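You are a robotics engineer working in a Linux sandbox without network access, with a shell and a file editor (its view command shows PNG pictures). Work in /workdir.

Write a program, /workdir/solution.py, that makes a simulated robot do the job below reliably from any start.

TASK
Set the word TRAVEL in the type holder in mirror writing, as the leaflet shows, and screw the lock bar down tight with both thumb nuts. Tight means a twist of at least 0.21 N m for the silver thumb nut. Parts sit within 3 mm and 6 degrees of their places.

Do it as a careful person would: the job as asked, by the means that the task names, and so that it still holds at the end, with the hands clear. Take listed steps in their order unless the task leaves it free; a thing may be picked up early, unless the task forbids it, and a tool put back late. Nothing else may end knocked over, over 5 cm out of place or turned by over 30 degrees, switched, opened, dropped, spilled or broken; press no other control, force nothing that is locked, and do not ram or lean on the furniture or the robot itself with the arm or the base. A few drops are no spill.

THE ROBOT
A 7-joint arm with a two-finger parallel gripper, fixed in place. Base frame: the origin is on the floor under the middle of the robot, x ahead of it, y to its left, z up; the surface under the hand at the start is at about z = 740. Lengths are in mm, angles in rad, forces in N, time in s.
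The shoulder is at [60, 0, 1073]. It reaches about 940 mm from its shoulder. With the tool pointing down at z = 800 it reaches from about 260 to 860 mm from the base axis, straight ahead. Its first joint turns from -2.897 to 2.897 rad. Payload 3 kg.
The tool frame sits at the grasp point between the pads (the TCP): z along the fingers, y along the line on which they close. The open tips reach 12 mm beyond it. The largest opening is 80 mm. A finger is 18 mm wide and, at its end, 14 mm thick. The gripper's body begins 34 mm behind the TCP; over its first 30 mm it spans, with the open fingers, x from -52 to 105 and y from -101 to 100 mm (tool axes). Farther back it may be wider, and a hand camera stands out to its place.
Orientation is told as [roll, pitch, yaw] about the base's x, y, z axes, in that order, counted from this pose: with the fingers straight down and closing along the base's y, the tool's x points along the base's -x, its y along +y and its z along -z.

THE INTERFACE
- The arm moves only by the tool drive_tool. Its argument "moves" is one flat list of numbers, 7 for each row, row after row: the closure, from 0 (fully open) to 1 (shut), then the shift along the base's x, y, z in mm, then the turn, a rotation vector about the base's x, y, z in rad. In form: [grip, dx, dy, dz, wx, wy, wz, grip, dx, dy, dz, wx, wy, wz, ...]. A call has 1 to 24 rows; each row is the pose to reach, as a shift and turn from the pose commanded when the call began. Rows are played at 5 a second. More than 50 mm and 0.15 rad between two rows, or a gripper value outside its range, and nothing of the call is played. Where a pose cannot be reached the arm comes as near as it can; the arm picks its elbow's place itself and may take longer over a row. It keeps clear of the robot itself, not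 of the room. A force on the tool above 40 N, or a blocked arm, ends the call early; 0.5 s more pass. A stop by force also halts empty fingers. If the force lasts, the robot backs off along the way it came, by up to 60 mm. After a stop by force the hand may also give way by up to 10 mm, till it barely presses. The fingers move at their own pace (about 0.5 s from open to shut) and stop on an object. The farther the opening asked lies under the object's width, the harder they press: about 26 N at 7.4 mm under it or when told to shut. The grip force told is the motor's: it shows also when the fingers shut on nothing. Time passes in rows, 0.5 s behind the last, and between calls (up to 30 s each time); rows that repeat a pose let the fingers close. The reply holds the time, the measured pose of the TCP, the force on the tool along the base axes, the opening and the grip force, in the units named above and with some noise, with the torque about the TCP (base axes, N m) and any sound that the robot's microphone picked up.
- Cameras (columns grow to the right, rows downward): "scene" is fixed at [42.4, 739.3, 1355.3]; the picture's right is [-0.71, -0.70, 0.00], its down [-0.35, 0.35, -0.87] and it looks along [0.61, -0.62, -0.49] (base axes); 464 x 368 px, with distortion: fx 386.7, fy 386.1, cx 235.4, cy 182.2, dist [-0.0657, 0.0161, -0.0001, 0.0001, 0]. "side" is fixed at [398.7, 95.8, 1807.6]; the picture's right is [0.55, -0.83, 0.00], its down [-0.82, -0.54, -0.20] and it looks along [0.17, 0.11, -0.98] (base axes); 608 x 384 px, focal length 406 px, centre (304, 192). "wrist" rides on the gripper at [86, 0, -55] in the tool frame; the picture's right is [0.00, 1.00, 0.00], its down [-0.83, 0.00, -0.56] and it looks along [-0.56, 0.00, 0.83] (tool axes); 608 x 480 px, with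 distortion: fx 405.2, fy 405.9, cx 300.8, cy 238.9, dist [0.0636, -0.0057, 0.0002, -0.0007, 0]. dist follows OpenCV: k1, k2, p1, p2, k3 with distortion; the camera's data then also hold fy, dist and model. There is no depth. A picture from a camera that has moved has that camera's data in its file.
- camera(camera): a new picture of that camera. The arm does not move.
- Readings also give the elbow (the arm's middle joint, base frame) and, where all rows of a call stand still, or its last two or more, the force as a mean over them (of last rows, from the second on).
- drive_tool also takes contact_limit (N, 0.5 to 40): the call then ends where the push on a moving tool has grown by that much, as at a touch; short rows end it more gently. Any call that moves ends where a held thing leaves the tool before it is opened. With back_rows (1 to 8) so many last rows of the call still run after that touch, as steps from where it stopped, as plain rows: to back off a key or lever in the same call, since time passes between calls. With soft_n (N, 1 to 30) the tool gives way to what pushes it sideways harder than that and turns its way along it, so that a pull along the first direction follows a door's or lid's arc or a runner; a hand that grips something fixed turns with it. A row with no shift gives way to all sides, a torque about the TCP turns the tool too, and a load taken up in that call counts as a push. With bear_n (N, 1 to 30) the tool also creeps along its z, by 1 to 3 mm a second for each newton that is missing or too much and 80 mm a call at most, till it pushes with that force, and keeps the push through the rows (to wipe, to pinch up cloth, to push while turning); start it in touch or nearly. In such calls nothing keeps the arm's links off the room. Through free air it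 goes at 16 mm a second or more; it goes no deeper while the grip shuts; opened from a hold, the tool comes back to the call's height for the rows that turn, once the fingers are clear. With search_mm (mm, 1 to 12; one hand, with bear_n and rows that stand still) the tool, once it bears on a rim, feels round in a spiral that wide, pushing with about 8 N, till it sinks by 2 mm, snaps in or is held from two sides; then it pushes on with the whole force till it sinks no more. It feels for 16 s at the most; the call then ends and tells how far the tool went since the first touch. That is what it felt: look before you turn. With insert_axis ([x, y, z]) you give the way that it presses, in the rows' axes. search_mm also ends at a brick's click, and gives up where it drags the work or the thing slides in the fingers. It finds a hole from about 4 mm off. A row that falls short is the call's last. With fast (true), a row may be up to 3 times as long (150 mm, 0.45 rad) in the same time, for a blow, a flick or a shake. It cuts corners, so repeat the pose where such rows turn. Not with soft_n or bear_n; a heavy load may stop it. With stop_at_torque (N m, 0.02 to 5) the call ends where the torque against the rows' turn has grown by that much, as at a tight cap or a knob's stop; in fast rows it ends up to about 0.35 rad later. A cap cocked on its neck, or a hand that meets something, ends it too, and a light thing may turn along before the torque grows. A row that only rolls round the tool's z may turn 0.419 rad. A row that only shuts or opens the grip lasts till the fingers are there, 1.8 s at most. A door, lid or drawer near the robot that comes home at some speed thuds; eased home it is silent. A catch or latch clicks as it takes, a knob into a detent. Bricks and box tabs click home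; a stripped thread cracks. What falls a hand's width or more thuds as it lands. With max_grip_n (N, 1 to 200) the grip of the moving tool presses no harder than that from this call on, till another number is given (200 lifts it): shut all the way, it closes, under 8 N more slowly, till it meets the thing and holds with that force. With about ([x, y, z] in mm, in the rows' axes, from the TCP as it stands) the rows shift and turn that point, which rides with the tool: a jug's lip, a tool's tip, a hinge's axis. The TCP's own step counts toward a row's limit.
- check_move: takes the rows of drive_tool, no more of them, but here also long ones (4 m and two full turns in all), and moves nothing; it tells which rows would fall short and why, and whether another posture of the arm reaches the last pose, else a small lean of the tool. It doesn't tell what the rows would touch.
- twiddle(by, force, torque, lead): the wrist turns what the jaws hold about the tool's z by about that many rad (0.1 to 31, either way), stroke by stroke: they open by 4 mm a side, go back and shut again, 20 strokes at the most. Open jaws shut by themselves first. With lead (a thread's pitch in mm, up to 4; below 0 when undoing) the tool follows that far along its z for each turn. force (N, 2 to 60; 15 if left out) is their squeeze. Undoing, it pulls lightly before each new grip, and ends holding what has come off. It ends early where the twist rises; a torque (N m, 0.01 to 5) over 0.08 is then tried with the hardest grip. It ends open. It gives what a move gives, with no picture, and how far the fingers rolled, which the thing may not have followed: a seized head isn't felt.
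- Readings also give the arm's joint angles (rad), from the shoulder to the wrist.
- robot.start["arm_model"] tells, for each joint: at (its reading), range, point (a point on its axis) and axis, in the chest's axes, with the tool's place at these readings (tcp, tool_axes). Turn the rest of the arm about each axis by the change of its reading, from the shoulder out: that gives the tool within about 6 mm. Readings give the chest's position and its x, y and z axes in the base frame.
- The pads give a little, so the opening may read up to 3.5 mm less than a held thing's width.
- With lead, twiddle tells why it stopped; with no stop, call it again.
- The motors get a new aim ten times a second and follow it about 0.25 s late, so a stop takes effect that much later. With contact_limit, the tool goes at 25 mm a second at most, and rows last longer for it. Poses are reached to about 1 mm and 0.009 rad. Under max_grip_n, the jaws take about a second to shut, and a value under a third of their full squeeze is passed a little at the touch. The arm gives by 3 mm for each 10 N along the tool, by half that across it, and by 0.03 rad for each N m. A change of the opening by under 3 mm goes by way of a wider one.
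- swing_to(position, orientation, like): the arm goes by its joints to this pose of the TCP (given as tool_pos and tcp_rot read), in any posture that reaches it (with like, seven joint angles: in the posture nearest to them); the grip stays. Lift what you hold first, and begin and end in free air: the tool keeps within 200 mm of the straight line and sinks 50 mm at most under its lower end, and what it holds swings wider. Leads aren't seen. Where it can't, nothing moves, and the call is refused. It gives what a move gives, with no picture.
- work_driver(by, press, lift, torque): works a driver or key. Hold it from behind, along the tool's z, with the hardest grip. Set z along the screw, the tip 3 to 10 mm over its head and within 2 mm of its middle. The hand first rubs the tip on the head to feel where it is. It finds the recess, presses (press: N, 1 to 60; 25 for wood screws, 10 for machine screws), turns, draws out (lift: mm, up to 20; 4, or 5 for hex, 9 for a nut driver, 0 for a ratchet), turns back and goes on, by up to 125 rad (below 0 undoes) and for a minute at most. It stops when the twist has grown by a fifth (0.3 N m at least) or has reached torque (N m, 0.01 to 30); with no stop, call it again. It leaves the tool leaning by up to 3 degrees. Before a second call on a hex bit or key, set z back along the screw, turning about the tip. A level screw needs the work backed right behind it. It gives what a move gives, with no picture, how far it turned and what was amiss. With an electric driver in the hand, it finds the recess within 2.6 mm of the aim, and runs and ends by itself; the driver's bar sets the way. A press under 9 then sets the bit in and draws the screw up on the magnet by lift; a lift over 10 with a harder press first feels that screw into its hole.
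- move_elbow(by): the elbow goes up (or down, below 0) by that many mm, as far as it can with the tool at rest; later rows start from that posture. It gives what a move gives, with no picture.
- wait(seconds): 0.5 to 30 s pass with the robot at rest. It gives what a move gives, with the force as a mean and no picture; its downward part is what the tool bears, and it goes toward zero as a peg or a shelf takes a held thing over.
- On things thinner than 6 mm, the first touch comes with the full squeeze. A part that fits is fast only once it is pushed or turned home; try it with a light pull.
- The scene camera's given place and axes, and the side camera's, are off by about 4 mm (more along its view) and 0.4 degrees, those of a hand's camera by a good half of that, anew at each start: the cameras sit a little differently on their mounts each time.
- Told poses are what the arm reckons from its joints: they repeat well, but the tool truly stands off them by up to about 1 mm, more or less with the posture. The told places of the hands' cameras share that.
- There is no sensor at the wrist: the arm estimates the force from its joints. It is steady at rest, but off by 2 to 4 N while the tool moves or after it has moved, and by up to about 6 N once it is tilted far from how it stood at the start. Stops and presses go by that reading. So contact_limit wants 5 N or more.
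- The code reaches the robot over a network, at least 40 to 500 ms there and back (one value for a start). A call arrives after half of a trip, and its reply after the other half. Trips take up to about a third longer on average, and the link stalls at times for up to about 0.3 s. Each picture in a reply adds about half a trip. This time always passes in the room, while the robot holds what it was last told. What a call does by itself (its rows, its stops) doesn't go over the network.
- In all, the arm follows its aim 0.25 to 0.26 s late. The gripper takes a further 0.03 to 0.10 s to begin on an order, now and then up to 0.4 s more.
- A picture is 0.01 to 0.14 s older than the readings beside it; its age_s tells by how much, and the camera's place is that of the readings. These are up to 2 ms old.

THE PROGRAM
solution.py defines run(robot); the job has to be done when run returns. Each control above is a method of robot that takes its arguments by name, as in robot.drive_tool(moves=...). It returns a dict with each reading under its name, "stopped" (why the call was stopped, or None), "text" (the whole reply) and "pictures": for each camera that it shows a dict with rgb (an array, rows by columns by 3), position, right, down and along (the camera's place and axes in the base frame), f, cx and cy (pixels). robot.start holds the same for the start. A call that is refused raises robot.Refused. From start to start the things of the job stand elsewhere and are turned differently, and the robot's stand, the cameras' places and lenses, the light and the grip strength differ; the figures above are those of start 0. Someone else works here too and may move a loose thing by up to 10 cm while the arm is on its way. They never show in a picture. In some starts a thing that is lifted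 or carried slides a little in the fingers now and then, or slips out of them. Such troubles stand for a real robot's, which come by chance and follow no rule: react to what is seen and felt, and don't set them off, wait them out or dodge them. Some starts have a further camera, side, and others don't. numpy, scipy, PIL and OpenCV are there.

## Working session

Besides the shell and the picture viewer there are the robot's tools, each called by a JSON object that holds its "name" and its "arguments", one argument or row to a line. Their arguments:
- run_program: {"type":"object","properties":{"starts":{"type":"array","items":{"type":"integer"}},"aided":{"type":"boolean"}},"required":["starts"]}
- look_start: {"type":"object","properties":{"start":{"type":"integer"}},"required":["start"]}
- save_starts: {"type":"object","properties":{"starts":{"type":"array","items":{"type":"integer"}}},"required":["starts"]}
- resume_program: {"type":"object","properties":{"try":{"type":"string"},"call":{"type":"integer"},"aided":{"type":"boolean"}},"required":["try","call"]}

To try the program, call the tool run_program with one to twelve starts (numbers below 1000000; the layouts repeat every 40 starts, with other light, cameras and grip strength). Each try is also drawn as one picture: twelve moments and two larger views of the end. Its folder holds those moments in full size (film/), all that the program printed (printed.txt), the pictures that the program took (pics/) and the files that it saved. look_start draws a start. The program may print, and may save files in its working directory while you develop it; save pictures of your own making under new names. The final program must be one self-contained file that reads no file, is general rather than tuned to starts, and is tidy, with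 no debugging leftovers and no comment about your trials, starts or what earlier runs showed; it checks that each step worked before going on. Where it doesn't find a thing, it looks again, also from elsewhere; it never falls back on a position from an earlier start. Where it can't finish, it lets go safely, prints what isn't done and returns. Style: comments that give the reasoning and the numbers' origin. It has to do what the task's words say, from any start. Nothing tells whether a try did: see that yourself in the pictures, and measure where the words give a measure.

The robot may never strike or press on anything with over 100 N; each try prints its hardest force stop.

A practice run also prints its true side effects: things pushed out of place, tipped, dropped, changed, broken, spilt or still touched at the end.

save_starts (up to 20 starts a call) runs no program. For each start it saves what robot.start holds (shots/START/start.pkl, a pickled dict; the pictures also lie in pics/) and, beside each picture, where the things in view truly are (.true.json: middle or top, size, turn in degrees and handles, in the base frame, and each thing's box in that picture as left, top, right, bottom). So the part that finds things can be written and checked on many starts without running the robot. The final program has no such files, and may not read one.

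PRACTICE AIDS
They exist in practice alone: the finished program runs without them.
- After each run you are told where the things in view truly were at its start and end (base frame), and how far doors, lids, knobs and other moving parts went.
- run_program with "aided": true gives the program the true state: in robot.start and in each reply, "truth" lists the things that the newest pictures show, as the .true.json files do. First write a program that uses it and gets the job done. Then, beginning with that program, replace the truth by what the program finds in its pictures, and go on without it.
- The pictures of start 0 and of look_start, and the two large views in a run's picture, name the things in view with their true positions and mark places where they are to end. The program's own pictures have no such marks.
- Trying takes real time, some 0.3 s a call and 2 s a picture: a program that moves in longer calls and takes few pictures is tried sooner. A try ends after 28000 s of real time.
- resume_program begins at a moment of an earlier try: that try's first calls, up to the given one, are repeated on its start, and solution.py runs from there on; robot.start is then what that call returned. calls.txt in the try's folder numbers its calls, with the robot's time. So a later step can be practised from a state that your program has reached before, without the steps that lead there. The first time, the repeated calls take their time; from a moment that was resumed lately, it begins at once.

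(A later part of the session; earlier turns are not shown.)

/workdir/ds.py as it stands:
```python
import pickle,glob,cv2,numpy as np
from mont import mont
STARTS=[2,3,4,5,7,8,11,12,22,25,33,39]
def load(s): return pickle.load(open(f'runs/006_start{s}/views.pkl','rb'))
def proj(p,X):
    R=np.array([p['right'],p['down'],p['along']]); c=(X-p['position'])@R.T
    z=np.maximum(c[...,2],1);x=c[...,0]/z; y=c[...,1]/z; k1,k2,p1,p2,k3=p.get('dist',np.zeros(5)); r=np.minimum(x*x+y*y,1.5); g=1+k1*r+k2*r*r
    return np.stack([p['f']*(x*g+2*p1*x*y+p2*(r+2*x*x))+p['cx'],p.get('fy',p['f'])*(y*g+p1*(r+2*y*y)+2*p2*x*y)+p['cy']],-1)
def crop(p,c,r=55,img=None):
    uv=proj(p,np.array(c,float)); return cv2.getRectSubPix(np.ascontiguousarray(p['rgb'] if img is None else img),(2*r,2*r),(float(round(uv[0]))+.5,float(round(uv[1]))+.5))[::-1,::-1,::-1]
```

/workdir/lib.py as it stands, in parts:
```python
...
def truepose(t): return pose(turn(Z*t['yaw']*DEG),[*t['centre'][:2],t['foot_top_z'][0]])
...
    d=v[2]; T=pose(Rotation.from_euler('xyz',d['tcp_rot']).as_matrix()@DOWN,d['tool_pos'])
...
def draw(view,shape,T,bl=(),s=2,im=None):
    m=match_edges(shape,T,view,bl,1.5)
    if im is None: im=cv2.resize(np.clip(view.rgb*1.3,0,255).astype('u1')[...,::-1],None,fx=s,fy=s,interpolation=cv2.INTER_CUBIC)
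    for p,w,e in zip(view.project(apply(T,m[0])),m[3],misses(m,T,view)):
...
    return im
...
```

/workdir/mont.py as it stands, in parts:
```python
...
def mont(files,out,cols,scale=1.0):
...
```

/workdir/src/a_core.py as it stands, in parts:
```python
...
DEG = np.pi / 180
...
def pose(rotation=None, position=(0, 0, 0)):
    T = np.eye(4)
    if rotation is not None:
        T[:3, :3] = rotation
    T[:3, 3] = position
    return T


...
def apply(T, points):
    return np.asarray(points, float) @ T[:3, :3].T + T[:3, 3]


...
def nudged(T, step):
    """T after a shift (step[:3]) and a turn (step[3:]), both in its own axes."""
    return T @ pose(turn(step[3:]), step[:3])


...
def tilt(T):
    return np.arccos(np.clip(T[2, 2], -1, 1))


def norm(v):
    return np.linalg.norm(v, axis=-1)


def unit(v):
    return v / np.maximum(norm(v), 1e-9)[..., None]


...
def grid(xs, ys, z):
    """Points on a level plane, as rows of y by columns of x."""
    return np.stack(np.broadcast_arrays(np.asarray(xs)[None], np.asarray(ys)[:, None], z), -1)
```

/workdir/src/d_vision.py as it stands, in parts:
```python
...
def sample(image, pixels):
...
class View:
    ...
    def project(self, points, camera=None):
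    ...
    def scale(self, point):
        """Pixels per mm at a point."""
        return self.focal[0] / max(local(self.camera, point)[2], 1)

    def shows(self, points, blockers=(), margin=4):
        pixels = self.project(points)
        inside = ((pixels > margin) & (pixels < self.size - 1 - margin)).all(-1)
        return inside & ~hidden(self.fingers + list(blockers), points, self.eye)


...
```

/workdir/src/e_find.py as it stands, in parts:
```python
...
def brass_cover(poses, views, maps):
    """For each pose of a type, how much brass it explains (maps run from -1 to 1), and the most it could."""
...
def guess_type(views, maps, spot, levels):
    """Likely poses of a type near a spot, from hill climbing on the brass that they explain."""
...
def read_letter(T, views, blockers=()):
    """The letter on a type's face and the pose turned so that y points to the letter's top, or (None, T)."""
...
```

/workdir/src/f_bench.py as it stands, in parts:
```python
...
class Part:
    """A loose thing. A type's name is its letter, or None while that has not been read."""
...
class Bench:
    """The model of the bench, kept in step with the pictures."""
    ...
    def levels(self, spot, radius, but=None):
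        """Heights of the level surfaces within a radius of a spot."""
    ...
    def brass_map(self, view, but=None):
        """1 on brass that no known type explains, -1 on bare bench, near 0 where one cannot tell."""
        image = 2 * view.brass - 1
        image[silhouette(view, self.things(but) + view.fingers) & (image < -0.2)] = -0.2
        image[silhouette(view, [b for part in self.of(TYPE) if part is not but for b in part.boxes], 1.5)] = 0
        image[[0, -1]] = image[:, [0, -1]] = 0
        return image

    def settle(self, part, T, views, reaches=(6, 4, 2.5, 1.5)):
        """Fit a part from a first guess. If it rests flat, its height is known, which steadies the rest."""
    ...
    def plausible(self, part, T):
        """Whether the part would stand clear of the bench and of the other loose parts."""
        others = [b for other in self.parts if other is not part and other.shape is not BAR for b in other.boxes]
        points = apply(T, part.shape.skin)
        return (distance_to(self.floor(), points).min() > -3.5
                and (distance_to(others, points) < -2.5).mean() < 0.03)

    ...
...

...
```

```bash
            return False
        _, part.T, part.name = best()
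        return True

    @staticmethod
    def shows_hole(T, views):
        for view, end in itertools.product(views, (0, NUT_HEIGHT)):
            mouth = apply(T, end * Z)
            if unit(view.eye - mouth) @ T[:3, 2] * (1 if end else -1) > 0.3 and view.shows(mouth):
                metal = view.project(apply(T, np.c_[polygon(5.5, 16), np.full(16, end)]))
                if (sample(view.grey, view.project(mouth)) < 0.85 * np.percentile(sample(view.grey, metal), 20)
                        and abs(np.median(sample(view.redness, metal))) < 0.25):
                    return True
        return False

    def shows_red(self, T, views, part):
        points = apply(T, grid(range(-110, 111, 10), (-13, 13), BAR_THICKNESS)).reshape(-1, 3)
        seen = np.concatenate([sample(view.redness, view.project(points))[view.shows(points, self.things(part))]
                               for view in views])
        return len(seen) > 5 and (seen > 0.4).mean() > 0.8

    def update(self, views):
        """Drop the parts that are no longer where they were, and add those that are new in the views."""
        for part in list(self.parts):
            showing = self.showing(part, views, 0.3 if part.shape is BAR else 0.8)
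            if showing:
                before, name = part.T, part.name
                nearest = sorted(showing, key=lambda view: view.scale(part.middle))[-3:]
                if not self.refit(part, nearest):
                    self.parts.remove(part)
                    self.doubts.append(part.middle)
                elif len(nearest) == 1 and name == part.name and self.looks_same(part, before, nearest[0]):
                    part.T = before
        self.doubts = [spot for spot in self.doubts
                       if not any(view.shows(spot, self.things(), 40) for view in views)]
        if not self.of(BAR):
            self.add_bar(views)
        self.add_types(views)
        self.add_nuts(views)
        self.doubts = [spot for spot in self.doubts
                       if all(norm(spot - part.middle) > 22 for part in self.parts)]

    @staticmethod
    def looks_same(part, before, view):
        moved = view.project(apply(part.T, part.shape.points)) - view.project(apply(before, part.shape.points))
        return norm(moved).mean() / view.scale(part.middle) < 1.5

    def add(self, part):
        """There is one type of each letter, so a letter that turns up again has been moved."""
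        if part.shape is TYPE and part.name:
            self.parts = [other for other in self.parts if other.name != part.name]
        self.parts.append(part)

    def nearest_views(self, views, spot):
        clear = [view for view in views if view.shows(spot + 10 * Z, self.blockers(spot), 15 * view.scale(spot))]
        return sorted(clear, key=lambda view: view.scale(spot))[-3:]

    def add_types(self, views):
        tried = []
        while len(tried) < 24:
            blobs = []
            for view in views:
                fresh = cv2.morphologyEx((self.brass_map(view) > 0.3).astype(np.uint8), cv2.MORPH_OPEN, np.ones((5, 5)))
                _, _, stats, centres = cv2.connectedComponentsWithStats(fresh)
                for pixel, area in zip(centres[1:], stats[1:, cv2.CC_STAT_AREA]):
                    spot = self.first_hit(view, pixel, 14)
                    # The least that a whole type shows is about 250 square mm.
                    if (area / view.scale(spot) ** 2 > 120 and self.in_play(view, spot)
                            and view.shows(spot, margin=15 * view.scale(spot))
                            and all(norm(spot - other) > 6 for other in tried)):
                        blobs.append((view.scale(spot), spot, view))
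            if not blobs:
                return
            _, spot, view = max(blobs, key=lambda blob: blob[0])
            tried.append(spot)
            near = self.nearest_views(views, spot) or [view]
            part = Part(TYPE, pose(None, spot))
            guesses = guess_type(near, [self.brass_map(view) for view in near], spot, self.levels(spot, 20))
            if self.refit(part, near, guesses):
                self.add(part)
            elif all(norm(spot - other) > 20 for other in self.doubts):
                self.doubts.append(spot)

    def first_hit(self, view, pixel, height):
        """Where the ray through a pixel first comes within a height of what lies below it."""
        for level in self.z + np.array([BOARD_THICKNESS + HOLDER_TOP, BOARD_THICKNESS, 0]):
            spot = view.on_level(pixel, level + height)[0]
            if self.levels(spot, 1).max() > level - 2:
                break
        return spot

    def add_nuts(self, views):
        holes = [(view, pixel, self.first_hit(view, pixel, NUT_HEIGHT))
                 for view in views for pixel in nut_holes(view, self.board[2, 3] + NUT_HEIGHT)]
        for view, pixel, spot in sorted(holes, key=lambda hole: -hole[0].scale(hole[2])):
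            taken = [b for part in self.parts if part.shape is not BAR for b in placed(part.T, part.shape.boxes, 3)]
            if not self.in_play(view, spot) or not view.shows(spot, taken, 12 * view.scale(spot)):
                continue
            near = [other for other in self.nearest_views(views, spot) if other is not view][-2:] + [view]
            rough = [fit(NUT, T, near, self.blockers(spot), np.array([1, 1, 1, 0.05, 0.05, 0.3]), reaches=(4, 2))
                     for T in guess_nut(view, pixel, self.levels(spot, 18))]
            part = Part(NUT, pose(None, spot), "nut")
            if self.refit(part, near, [T for T, _ in sorted(rough, key=lambda r: -r[1])[:4]]):
                self.add(part)
            elif all(norm(spot - other) > 20 for other in self.doubts):
                self.doubts.append(spot)

    def add_bar(self, views):
        """Look for a red frame of the bar's size on its rests, on the board and on the holder."""
        step = 2.0
        xs, ys = np.arange(-450, 450, step), np.arange(-300, 200, step)
        guesses = []
        for view, height in itertools.product(views, (12, 0, HOLDER_TOP, STUD_TOP)):
            points = apply(self.board, grid(xs, ys, height + BAR_THICKNESS))
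            red = sample(view.redness, view.project(points)) > 0.45
            red[red] = view.shows(points[red], self.sheet())
            for contour in cv2.findContours(red.astype(np.uint8), cv2.RETR_EXTERNAL, cv2.CHAIN_APPROX_SIMPLE)[0]:
                (column, row), size, angle = cv2.minAreaRect(contour)
                misfit = abs(max(size) * step - 230) + abs(min(size) * step - 36) / 2
                if misfit < 20:
                    axes = turn((angle + 90 * (size[0] < size[1])) * DEG * Z)
                    guesses.append((misfit, self.board @ pose(axes, (xs[0] + column * step, ys[0] + row * step, height))))
        for _, T in sorted(guesses, key=lambda guess: guess[0])[:8]:
            part = Part(BAR, T, "bar")
            near = self.showing(part, views, 0.4)[-3:]
            if near and self.refit(part, near, [fit(BAR, T, near, self.blockers(part.middle), reaches=(12, 8, 6))[0]]):
                self.add(part)
                return
E
cat > lib.py <<'E'
import glob
for f in sorted(glob.glob('src/[a-m]_*.py')): exec(compile(open(f).read(),f,'exec'))
from ds import *
import time,json,sys
np.set_printoptions(precision=2,suppress=True,linewidth=170)
def truepose(t): return pose(turn(Z*t['yaw']*DEG),[*t['centre'][:2],t['foot_top_z'][0]])
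def mk(v,corr=np.eye(4)):
    d=v[2]; T=pose(Rotation.from_euler('xyz',d['tcp_rot']).as_matrix()@DOWN,d['tool_pos'])
    w=View(v[1],corr,fingers=placed(T,fingers(d['gripper_width']),1.5)); w.tool=T; w.truth=v[3]; w.tag=v[0]; return w
def draw(view,shape,T,bl=(),s=2,im=None):
    m=match_edges(shape,T,view,bl,1.5)
    if im is None: im=cv2.resize(np.clip(view.rgb*1.3,0,255).astype('u1')[...,::-1],None,fx=s,fy=s,interpolation=cv2.INTER_CUBIC)
    for p,w,e in zip(view.project(apply(T,m[0])),m[3],misses(m,T,view)):
        cv2.circle(im,tuple(int(x) for x in (p+.5)*s*16-8),14,(0,255,0) if w>.5 and abs(e)<1 else (255,0,255),-1,cv2.LINE_AA,4)
    return im
def compare(bench,truth):
    out=[];used=set()
    for t in truth:
        sh=TYPE if 'letter' in t['name'] else NUT if 'nut' in t['name'] else BAR if 'lock bar' in t['name'] else None
        if sh is None: continue
        nm=t['name'][13].upper() if sh is TYPE else t['name'][-3:]
        c=[p for p in bench.of(sh) if norm(p.middle-t['centre'])<15]
        if not c: out.append(f'MISSING {nm}({t["tilt"]})'); continue
        p=min(c,key=lambda p:norm(p.middle-t['centre'])); used.add(p); e=norm(p.middle-t['centre']); dt=tilt(p.T)/DEG-t['tilt']
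        per={TYPE:360,NUT:30,BAR:180}[sh]; dy=(heading(p.T)/DEG-t['yaw']+per/2)%per-per/2 if t['tilt']<3 and p.name else 0
        if e>2.2 or abs(dt)>4 or abs(dy)>4 or p.name!=nm: out.append(f'{nm}({t["tilt"]})->{p.name} e{e:.1f} t{dt:.0f} y{dy:.0f}')
    out+=[f'EXTRA {p.name} {p.middle.round()}' for p in bench.parts if p not in used]
    return out+[f'doubt {d.round()}' for d in bench.doubts]
E
cat > t1.py <<'E'
from lib import *
for s in range(40):
    d=pickle.load(open(f'shots/{s}/start.pkl','rb'))
    bar=[t for t in json.load(open(f'shots/{s}/pics/000_scene.true.json'))['things'] if t['name']=='lock bar'][0]
    B=pose(turn(Z*bar['yaw']*DEG),[*bar['centre'][:2],750])@pose(None,[0,-70,0])
    r=[find_board([View(d['pictures'][c])],750) for c in ('scene','side')]
    print(s,[None if b is None else (round(apart(B,b)[0]),round(apart(B,b)[1]/DEG)) for b in r],end='; ')
E
cat > t2.py <<'E'
from lib import *
for s in [int(a) for a in sys.argv[1:]] or STARTS:
    D=load(s); t0=time.time()
    B=find_board([View(pickle.load(open(f'shots/{s}/start.pkl','rb'))['pictures']['side'])],750)
    V=[mk(v) for v in D[:5]]; H=find_holder(V[0],B,110); Hs=[H]+[find_holder(v,H,20) for v in V[1:]]
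    corr,H=calibrate(V,Hs); V=[mk(v,corr) for v in D]
    b=Bench(find_board(V[5:13],H[2,3])); b.holder=H; t1=time.time()
    b.leaflet=find_leaflet(V[:1]+V[5:13],b.board); t2=time.time()
    tr={(t['name'],tuple(t['centre'])):t for v in V[:13] for t in v.truth}.values()
    lf=[truepose(t)@pose(turn(X*63*DEG),[0,-96.5,0]) for t in tr if 'leaflet' in t['name']]
    b.update(V[:1]+V[5:13])
    print(s,offset(H,b.board)[[0,1,5]],'leaf',b.leaflet is not None and lf and offset(lf[0],b.leaflet)[[0,2,4]],np.diff([t0,t1,t2,time.time()]).round(1),compare(b,tr),flush=True)
E
python3 t1.py; python3 t2.py
```

```text
   ...............   |        ...........  |         ...         |   ...       ....... |
 .++++++++++++++++.  |     ..+++++++++++.. |        .+++.        | .++++.     .++++++. |
 .+#++++####+++++++. |    .++#+++++####+.  |       .+###+.       |  .+#+.     .+####+. |
 .++....+###+. ..++. |    +###+.  .+###.   |       .#####.       |   +++       +####.  |
 .++   .+###+   .++. |   .+##+.   .+###.   |       +###+++.      |   .++.     .+###+   |
 ...   .+###+    ..  |   .###+.   .+###.   |      .+###+++.      |    ++.     .####.   |
  .    .+###+        |   .###+.   .+###.   |      .###+..+.      |    .++.   .+###+.   |
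       .+###+        |   .+##+.   .+###.   |     .+###+ .++.     |    .++.   .+###.    |
       .+###+        |    +###+.  .+###.   |     .+###. .++.     |     +++  .+###+.    |
       .+###+        |    .+###++++####.   |     +###+.  .++     |     .++. .+###.     |
       .+###+        |     .+###+++####.   |    .+###+....++.    |      ++..+###+.     |
       .+###+        |     .+###+..+###.   |    .#####++++#+.    |      .++.+###+      |
       .+###+        |     .###+. .+###.   |   .+###+++++++++.   |      .+++###+.      |
       .+###+        |    .+###.  .+###.   |   .+###.     .++.   |       ++####+.      |
       .+###+        |   .+###+.  .+###.   |   +###+.      .++   |       .+###+.       |
       .+###+.       |   +####.   .+###.   |  .+###+       .++.  |        +###+.       |
      ..+###+..      | ..+###+   ..+###+.  |  .####+.      .+++. |        .###+        |
     ..++###++..     |..+###+.   .++##++.. | .+####+.     .++#+. |        .+#+.        |
     .....+....      | ......    ........  | ........      ..... |         .+.         |
     .............   |            ......   |    .............    |  .....     ........ |
   .++++++++++++++.  |          .++++++++. |   .+++++++++++++.   | ..++++.   .+++++++. |
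   .+++++++++###+..  |          ..+####+.  |   .++....++###++.   |  ..+#+.    .+####+. |
   .++.    .+###+.   |            .+###.   |   .+.    .+###+.    |    .+++     .###+.  |
   .+.      +###+    |            .+###.   |   .+.     .###+.    |     .+++.   .###+.  |
    ..      +###+    |            .+###.   |   ..      +###+     |      .+++.  .###+.  |
      ..    +###+.   |            .+###.   |           +###+.    |        +++. .###+.  |
      ...  .+###+.   |            .+###.   |     ...   +###+.    |        .+#+..###+.  |
     .+++...+###+.   |            .+###.   |     .+.. .+###+     |       .+###++###+.  |
     .+#++++####+.   |            .+###.   |     .+++++####+     |       .#########+.  |
     .+++...+###+.   |            .+###.   |     .+++++####+     |      .+###+++###+.  |
      ...  .+###+.   |            .+###.   |     .++...+###+     |     .+###+...###+.  |
       .   .+###+.   |            .+##+.   |     ...  .+###+     |    .+####+  .###+.  |
   ..      .+###+.   |   ...      .+##+.   |          .+###+     |    .####+.  .###+.  |
  .+.      .+###+.   |   .+.      .+##+.   |          .+###+     |   .+###+.   .###+.  |
  .++.     .+###+.   |   .++.     .+###.   |          .+###+     |  .+###+.    .###+.  |
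  .+++......+###+.   |   .+++.....+####+.  |         ..####+.    |..+####.   ..+####.. |
  .++#++++++####++.  |   .+++++++++####++. |        .++####++.   |.++###+.   .++####++ |
   ................  |    ...............  |        ......+..    | ......    ......... |
0 [None, (9, 0)]; 1 [(3, 0), (5, 0)]; 2 [(10, 0), (4, 0)]; 3 [(10, 0), (6, 0)]; 4 [(2, 0), (5, 0)]; 5 [(10, 0), (3, 0)]; 6 [(7, 0), (1, 0)]; 7 [(7, 0), (5, 0)]; 8 [None, (4, 0)]; 9 [(3, 0), None]; 10 [(8, 0), (5, 0)]; 11 [(8, 0), (3, 0)]; 12 [(5, 0), (7, 0)]; 13 [(9, 0), (3, 0)]; 14 [(4, 0), (2, 0)]; 15 [None, None]; 16 [(5, 0), (4, 0)]; 17 [(2, 0), (2, 0)]; 18 [(5, 0), (1, 0)]; 19 [(9, 0), (8, 0)]; 20 [(12, 0), (2, 0)]; 21 [(9, 0), (2, 0)]; 22 [(3, 0), (6, 0)]; 23 [(4, 0), (5, 0)]; 24 [(5, 0), (5, 1)]; 25 [(6, 0), (4, 0)]; 26 [None, None]; 27 [(4, 0), (5, 0)]; 28 [(9, 0), (2, 0)]; 29 [(5, 0), None]; 30 [(10, 1), (5, 0)]; 31 [(4, 0), (2, 0)]; 32 [(13, 0), (5, 0)]; 33 [(14, 0), (2, 0)]; 34 [(10, 0), (5, 0)]; 35 [(16, 0), (5, 0)]; 36 [(3, 0), (4, 0)]; 37 [(12, 0), (4, 0)]; 38 [(8, 0), (6, 0)]; 39 [None, (4, 0)]; 2 [ 0.04 39.66 -0.  ] leaf [ 0.    1.32 -0.  ] [2.8 1.4 7.9] ['V(91)->None e0.9 t-1 y0', 'MISSING A(0)', 'L(59)->None e1.0 t-2 y0', 'nut(0)->nut e0.7 t0 y-14', 'nut(0)->nut e0.9 t0 y-6', 'doubt [667.  19. 793.]']
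3 [ 0.59 39.35  0.  ] leaf [0.1  0.86 0.  ] [2.1 1.4 7.8] ['V(0)->None e0.6 t0 y0', 'MISSING R(93)', 'bar(0)->bar e9.9 t5 y-0', 'nut(20)->nut e2.3 t4 y0', 'doubt [479. -95. 754.]']
4 [-0.79 39.33 -0.  ] leaf [1.6  1.36 0.01] [2.2 1.3 7.7] ['V(91)->None e0.8 t-0 y0', 'L(96)->None e2.0 t2 y0', 'nut(0)->nut e0.9 t0 y-11', 'doubt [666. 117. 794.]']
5 [-0.34 38.63 -0.  ] leaf [ 0.   -0.29 -0.  ] [ 2.1  1.3 10. ] ['MISSING V(57)', 'MISSING E(0)', 'MISSING T(0)', 'R(93)->None e1.2 t-0 y0', 'nut(0)->nut e0.8 t0 y-10', 'F(0)->E e0.9 t1 y-1', 'doubt [707. 478. 763.]', 'doubt [808. 351. 753.]']
7 [-0.16 40.28  0.  ] leaf [-0.33 -0.78 -0.  ] [2.  1.2 7.9] ['V(0)->None e0.8 t0 y0', 'L(96)->None e1.7 t2 y0', 'nut(0)->nut e0.9 t0 y-6', 'nut(0)->nut e0.7 t0 y14', 'doubt [618.  18. 793.]']
8 [ 0.33 40.69 -0.  ] leaf [-1.07 -0.21 -0.  ] [2.1 1.3 6.8] ['MISSING V(0)', 'nut(0)->nut e1.1 t0 y-15', 'doubt [568. 207. 753.]']
11 [-0.27 39.54 -0.  ] leaf [ 0.    1.03 -0.  ] [2.1 1.2 8.2] ['MISSING T(62)', 'MISSING R(0)', 'nut(0)->nut e0.5 t0 y-6', 'nut(0)->nut e0.6 t0 y-14', 'K(0)->K e2.8 t2 y1', 'doubt [817. 133. 754.]']
12 [-0.4  38.87 -0.  ] leaf [-1.68 -0.29 -0.01] [ 2.1  1.3 11. ] ['V(0)->None e2.6 t2 y0', 'A(0)->None e1.0 t0 y0', 'bar(0)->bar e10.8 t5 y-0', 'nut(0)->nut e1.3 t0 y-14', 'nut(0)->nut e1.4 t0 y14']
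22 [ 0.88 39.36 -0.  ] leaf [-1.27  1.26 -0.  ] [1.9 1.3 8.5] ['V(0)->None e1.5 t0 y0', 'nut(0)->nut e1.2 t0 y8', 'nut(0)->nut e1.0 t0 y-7']
25 [ 0.07 38.69 -0.  ] leaf [ 0.76 -0.11  0.  ] [2.3 1.3 6.9] ['R(95)->None e2.5 t4 y0', 'nut(0)->nut e0.5 t0 y10']
33 [ 0.39 40.15 -0.  ] leaf [0.27 1.69 0.  ] [2.3 1.4 7.2] ['V(0)->None e1.1 t0 y0', 'A(92)->None e0.7 t-1 y0', 'nut(0)->nut e1.0 t0 y-4', 'nut(0)->nut e1.1 t0 y14']
39 [-0.03 38.8  -0.  ] leaf [-0.99 -0.67  0.01] [2.7 1.5 9.6] ['E(0)->E e2.4 t0 y1', 'T(0)->T e2.5 t0 y0', 'A(0)->A e2.5 t0 y-1', 'MISSING L(95)', 'R(93)->None e2.2 t1 y0', 'bar(0)->bar e2.3 t0 y0', 'nut(0)->nut e2.2 t0 y-6', 'nut(0)->nut e2.4 t0 y6', 'doubt [ 477. -128.  754.]', 'doubt [828.  49. 754.]']
```

```bash
cd /workdir
cat > t3.py <<'E'
from lib import *
ALL=pickle.load(open('cal.pkl','rb'))
# glyph patches at fitted poses
P=[]
for s in STARTS:
    V=[mk(v,nudged(np.eye(4),ALL[s][0][:6])) for v in load(s)]
    for w in V:
        for t in w.truth:
            if 'letter' in t['name'] and t['tilt']<1:
                T=truepose(t); top=apply(T,[0,0,38]); sh=w.scale(top)*unit(w.eye-top)[2]
                if sh>.7 and w.shows(apply(T,TYPE.skin),margin=10).all():
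                    T,q=fit(TYPE,T,[w],slack=LEVEL)
                    tk=np.arange(-30,30.1)*.3
                    P.append((s,t['name'][13].upper(),sh,q,sample(w.grey,w.project(apply(T,grid(tk,-tk,38))))))
pickle.dump(P,open('patches.pkl','wb')); print(len(P),np.percentile([p[3] for p in P],[0,2,10,50]))
o=[]
for k in 'VEF':
    L=sorted([p for p in P if p[1]==k],key=lambda p:p[2]); L=[L[int(i)] for i in np.linspace(0,len(L)-1,24)]
    o+=[cv2.cvtColor(cv2.normalize(p[4],None,0,255,cv2.NORM_MINMAX).astype('u1'),8) for p in L]
mont(o,'v/a.png',12,2)
E
python3 t3.py
cat > t4.py <<'E'
from lib import *
import lib
ALL=pickle.load(open('cal.pkl','rb'))
o=[]
for s,nm in ((2,'a'),(3,'r'),(5,'v'),(5,'t'),(8,'v'),(11,'t'),(11,'r'),(39,'l')):
    V=[mk(v,nudged(np.eye(4),ALL[s][0][:6])) for v in load(s)[:13]]; H=ALL[s][1]; V=V[:1]+V[5:]
    b=Bench(H@pose(None,[0,40,0])); b.holder=H
    t=[t for t in V[0].truth if t['name']==f'brass letter {nm} type'][0]; c=np.array(t['centre']); spot=np.r_[c[:2],t['foot_top_z'][0]+14]
    near=b.nearest_views(V,spot); maps=[b.brass_map(v) for v in near]; part=Part(TYPE,pose(None,spot)); R=[]
    for g in guess_type(near,maps,spot,b.levels(spot,20)):
        T,q=b.settle(part,g,near); cv,mo=brass_cover(T[None],near,maps); R.append((round(q,2),round(float(cv[0]/mo[0]),2),round(float(norm(apply(T,TYPE.middle)-c)),1),round(tilt(T)/DEG),read_letter(T,near)[0],bool(b.plausible(part,T)),T))
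    R.sort(key=lambda r:-r[0]); print(s,nm,len(near),[r[:-1] for r in R[:3]])
    for w in near[-2:]:
        cc=(w.project(c)*3).astype(int)+150; o.append(np.pad(draw(w,TYPE,R[0][-1],s=3),((150,150),(150,150),(0,0)))[cc[1]-140:cc[1]+140,cc[0]-140:cc[0]+140])
mont(o,'v/b.png',6)
E
python3 t4.py
```

```text
333 [0.53 0.56 0.62 0.8 ]
2 a 2 [(0.41, 0.05, 5.2, 12, None, True), (0.4, -0.1, 2.5, 0, None, True), (0.33, -0.02, 6.3, 17, None, True)]
3 r 2 [(0.36, 0.19, 14.7, 0, None, True), (0.27, 0.3, 15.4, 19, None, True), (0.26, 0.26, 16.3, 22, None, True)]
5 v 2 [(0.76, 0.44, 1.5, 59, None, True), (0.55, 0.51, 1.7, 48, None, True), (0.47, 0.52, 1.9, 0, None, True)]
5 t 2 [(0.84, 0.76, 4.1, 1, 'T', True), (0.73, 0.72, 4.2, 1, 'T', True), (0.43, 0.71, 3.0, 17, None, False)]
8 v 2 [(0.35, 0.4, 10.0, 27, None, True), (0.34, 0.68, 10.9, 17, None, False), (0.33, 0.46, 7.1, 19, None, True)]
11 t 3 [(0.81, 0.22, 0.5, 63, None, True), (0.58, 0.19, 4.0, 40, None, False), (0.44, 0.22, 7.4, 20, None, False)]
11 r 1 [(0.42, -0.1, 4.1, 0, None, True), (0.35, -0.08, 3.7, 0, None, True), (0.25, 0.77, 8.2, 19, None, False)]
39 l 2 [(0.76, 0.91, 21.1, 94, None, True), (0.45, 0.86, 19.8, 85, None, True), (0.35, 0.73, 14.9, 94, None, True)]
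```

View /workdir/v/a.png

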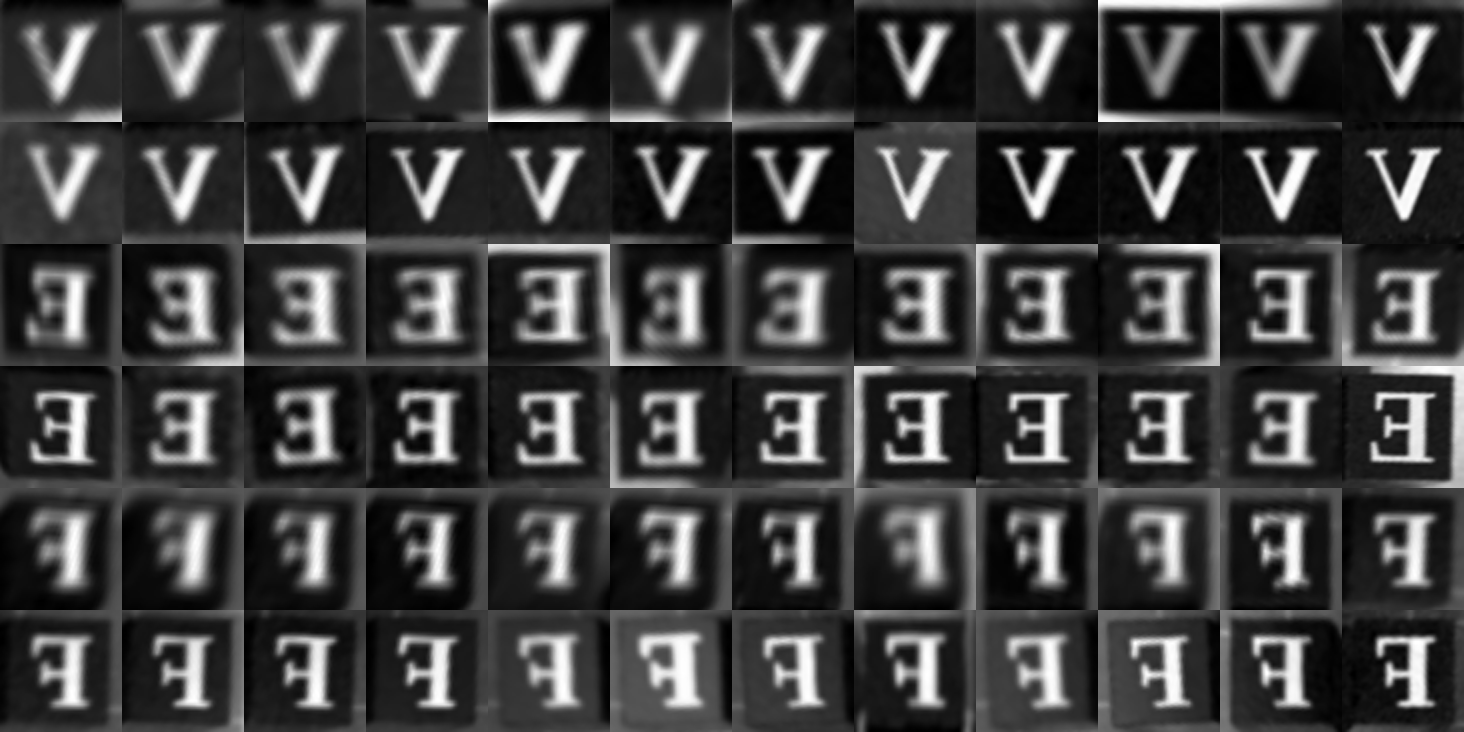

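View /workdir/v/b.png

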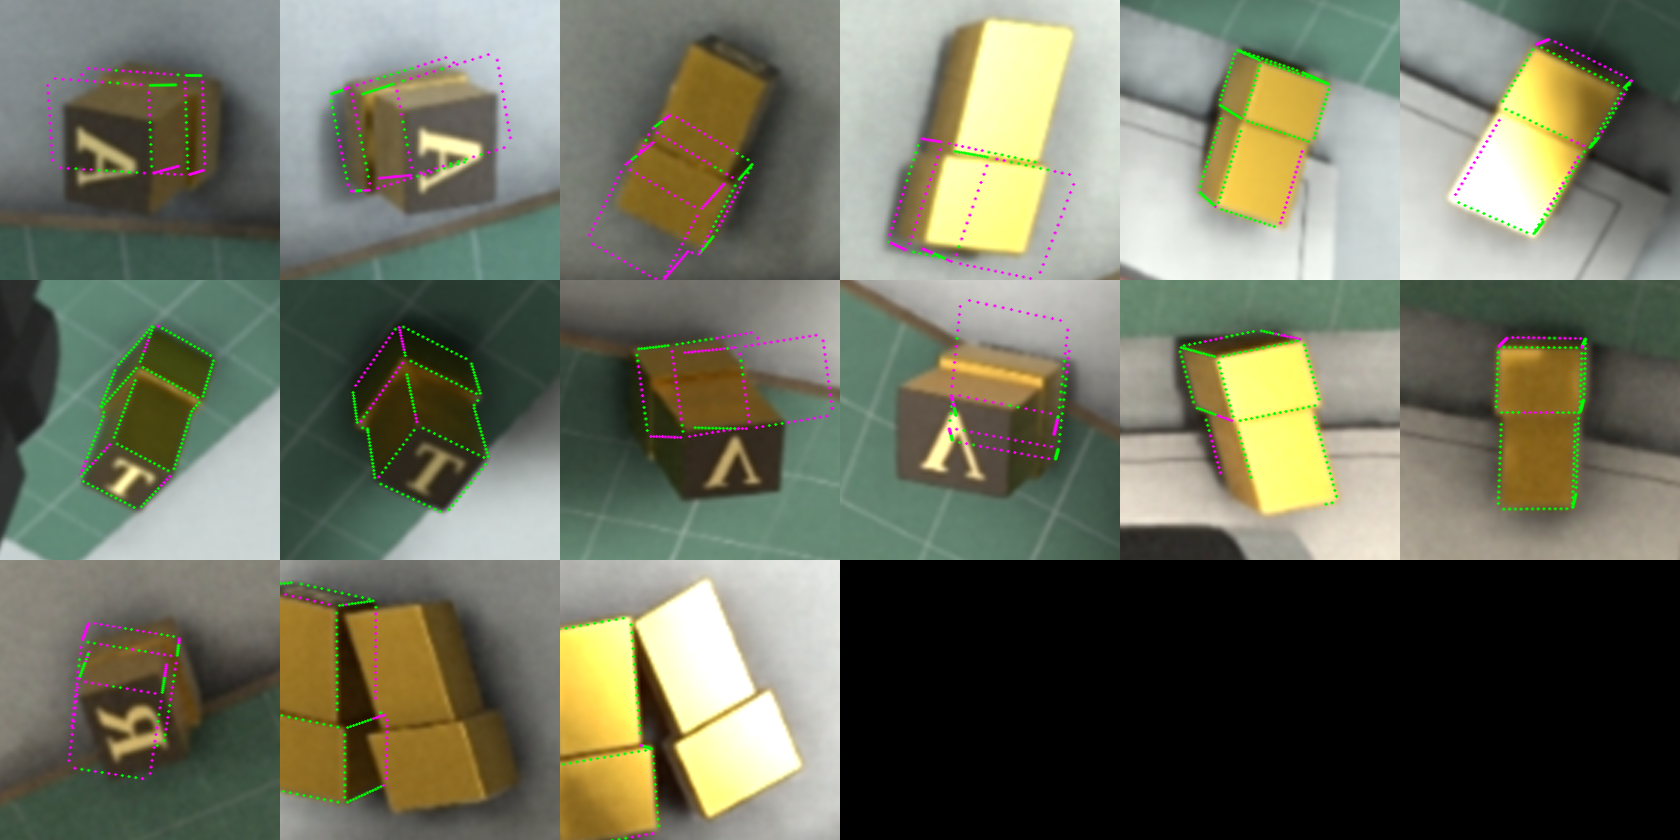

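```bash
cd /workdir && ls && wc -l src/* && cat src/a_core.py src/b_shapes.py
```

```text
base.py
bd.py
cal.pkl
dims.py
dims2.py
dims3.py
dims4.py
dims5.py
ds.py
geo0.py
glyph_art.txt
glyphs.pkl
h.py
lib.py
mont.py
patches.pkl
pics
runs
shots
solution.py
src
start0
summ.py
summ.txt
t1.py
t2.py
t3.py
t4.py
v
  105 src/a_core.py
   89 src/b_shapes.py
   97 src/c_parts.py
  149 src/d_vision.py
  234 src/e_find.py
  277 src/f_bench.py
   40 src/t_survey.py
  991 total
"""Set TRAVEL in the type holder, lay the lock bar on and tighten both thumb nuts.

The program keeps a box model of the bench and fits it to the edges in the hand camera's
pictures. Every part is measured just before it is gripped, again in the fingers and once more
where it was put. A part that cannot go to its place from where it lies (on its side, leaning,
hemmed in) is first set down on a free spot and gripped anew.

Lengths are in mm, angles in rad. Poses are 4 x 4 matrices in the base frame. The frames of
board, holder, bar and types have x to the right and y away as seen from the holder's front,
and their origin in the middle of the underside.
"""
import itertools

import cv2
import numpy as np
from scipy.spatial.transform import Rotation

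DEG = np.pi / 180
X, Y, Z = np.eye(3)


class Trouble(Exception):
    """A step did not go as planned; the caller looks again and tries anew."""


# ---------------------------------------------------------------- poses

def turn(vector):
    return cv2.Rodrigues(np.asarray(vector, float))[0]


def turn_vector(matrix):
    return Rotation.from_matrix(matrix).as_rotvec()


def pose(rotation=None, position=(0, 0, 0)):
    T = np.eye(4)
    if rotation is not None:
        T[:3, :3] = rotation
    T[:3, 3] = position
    return T


def inverse(T):
    return pose(T[:3, :3].T, -T[:3, 3] @ T[:3, :3])


def apply(T, points):
    return np.asarray(points, float) @ T[:3, :3].T + T[:3, 3]


def local(T, points):
    return (np.asarray(points, float) - T[:3, 3]) @ T[:3, :3]


def shifted(T, by):
    return pose(T[:3, :3], T[:3, 3] + by)


def nudged(T, step):
    """T after a shift (step[:3]) and a turn (step[3:]), both in its own axes."""
    return T @ pose(turn(step[3:]), step[:3])


def offset(A, B):
    """The step that nudges A into B."""
    D = inverse(A) @ B
    return np.r_[D[:3, 3], turn_vector(D[:3, :3])]


def apart(A, B):
    """Distance and angle between two poses."""
    step = offset(A, B)
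    return norm(step[:3]), norm(step[3:])


def heading(T):
    return np.arctan2(T[1, 0], T[0, 0])


def tilt(T):
    return np.arccos(np.clip(T[2, 2], -1, 1))


def norm(v):
    return np.linalg.norm(v, axis=-1)


def unit(v):
    return v / np.maximum(norm(v), 1e-9)[..., None]


def wrapped(angle, around=0.0):
    return (angle - around + np.pi) % (2 * np.pi) - np.pi + around


def swing(a, b):
    """Rotation vector of the shortest turn from direction a to direction b."""
    axis = np.cross(a, b)
    return unit(axis) * np.arctan2(norm(axis), a @ b)


def grid(xs, ys, z):
    """Points on a level plane, as rows of y by columns of x."""
    return np.stack(np.broadcast_arrays(np.asarray(xs)[None], np.asarray(ys)[:, None], z), -1)


# ---------------------------------------------------------------- shapes

def box(xs, ys, zs):
    """A box as (pose of its middle, half sizes); one number stands for the span from -it to it."""
    low, high = np.array([(-s, s) if np.isscalar(s) else s for s in (xs, ys, zs)], float).T
    return pose(None, (low + high) / 2), abs(high - low) / 2


def placed(T, boxes, grow=0.0):
    return [(T @ middle, half + grow) for middle, half in boxes]


def distance_to(boxes, points):
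    """Distance from each point to the nearest box, below zero inside one."""
    nearest = np.full(points.shape[:-1], np.inf)
    for middle, half in boxes:
        out = abs(local(middle, points)) - half
        nearest = np.minimum(nearest, norm(np.maximum(out, 0)) + np.minimum(out.max(-1), 0))
    return nearest


def hidden(boxes, points, eye):
    """Which points have a box between them and the eye."""
    result = np.zeros(points.shape[:-1], bool)
    for middle, half in boxes:
        start = local(middle, eye)
        ray = local(middle, points) - start + 1e-9
        a, b = (-half - start) / ray, (half - start) / ray
        enter, leave = np.minimum(a, b).max(-1), np.maximum(a, b).min(-1)
        result |= (enter < leave) & (enter < 1) & (leave > 0)
    return result


def skin(boxes, spacing):
    """Points spread over the surfaces of boxes, corners and edges included."""
    clouds = []
    for middle, half in boxes:
        ticks = [np.linspace(-1, 1, int(np.ceil(2 * h / spacing)) + 1) for h in half]
        points = np.array(list(itertools.product(*ticks)))
        clouds.append(apply(middle, points[abs(points).max(1) == 1] * half))
    return np.concatenate(clouds)


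def rectangle(half_x, half_y, x=0.0):
    return np.array([(-1, -1), (1, -1), (1, 1), (-1, 1)]) * (half_x, half_y) + (x, 0)


def polygon(radius, sides, x=0.0):
    angles = (np.arange(sides) + 0.5) * 2 * np.pi / sides
    return radius * np.c_[np.cos(angles), np.sin(angles)] + (x, 0)


def rim(outline, z, up=1):
    """Edges round a level face, as (end, end, normal, normal, seen only in outline)."""
    corners = np.c_[outline, np.full(len(outline), z)]
    return [(a, b, up * Z, unit(np.cross(b - a, Z)), False)
            for a, b in zip(corners, np.roll(corners, -1, 0))]


def hole(outline, z, up=1):
    return [(a, b, face, face, False) for a, b, face, _, _ in rim(outline, z, up)]


def uprights(outline, low, high, rounded=False):
    sides = rim(outline, low)
    return [(after[0], after[0] + (high - low) * Z, before[3], after[3], rounded)
            for before, after in zip(sides[-1:] + sides[:-1], sides)]


def prism(outline, low, high, rounded=False):
    return rim(outline, low, -1) + uprights(outline, low, high, rounded) + rim(outline, high)


class Shape:
    """Boxes that a thing fills, boxes that surely hide what is behind, and points on its edges."""

    def __init__(self, boxes, edges, spacing, opaque=None):
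        self.boxes = boxes
        self.opaque = boxes if opaque is None else opaque
        rows = []
        for a, b, first, second, rounded in edges:
            count = max(1, round(norm(b - a) / spacing))
            rows += [(a + (b - a) * (k + 1) / (count + 1), unit(b - a), first, second, rounded)
                     for k in range(count)]
        self.points, self.tangents, self.first, self.second, self.rounded = map(np.array, zip(*rows))
        self.skin = skin(boxes, 6)
        self.middle = (self.skin.min(0) + self.skin.max(0)) / 2
```

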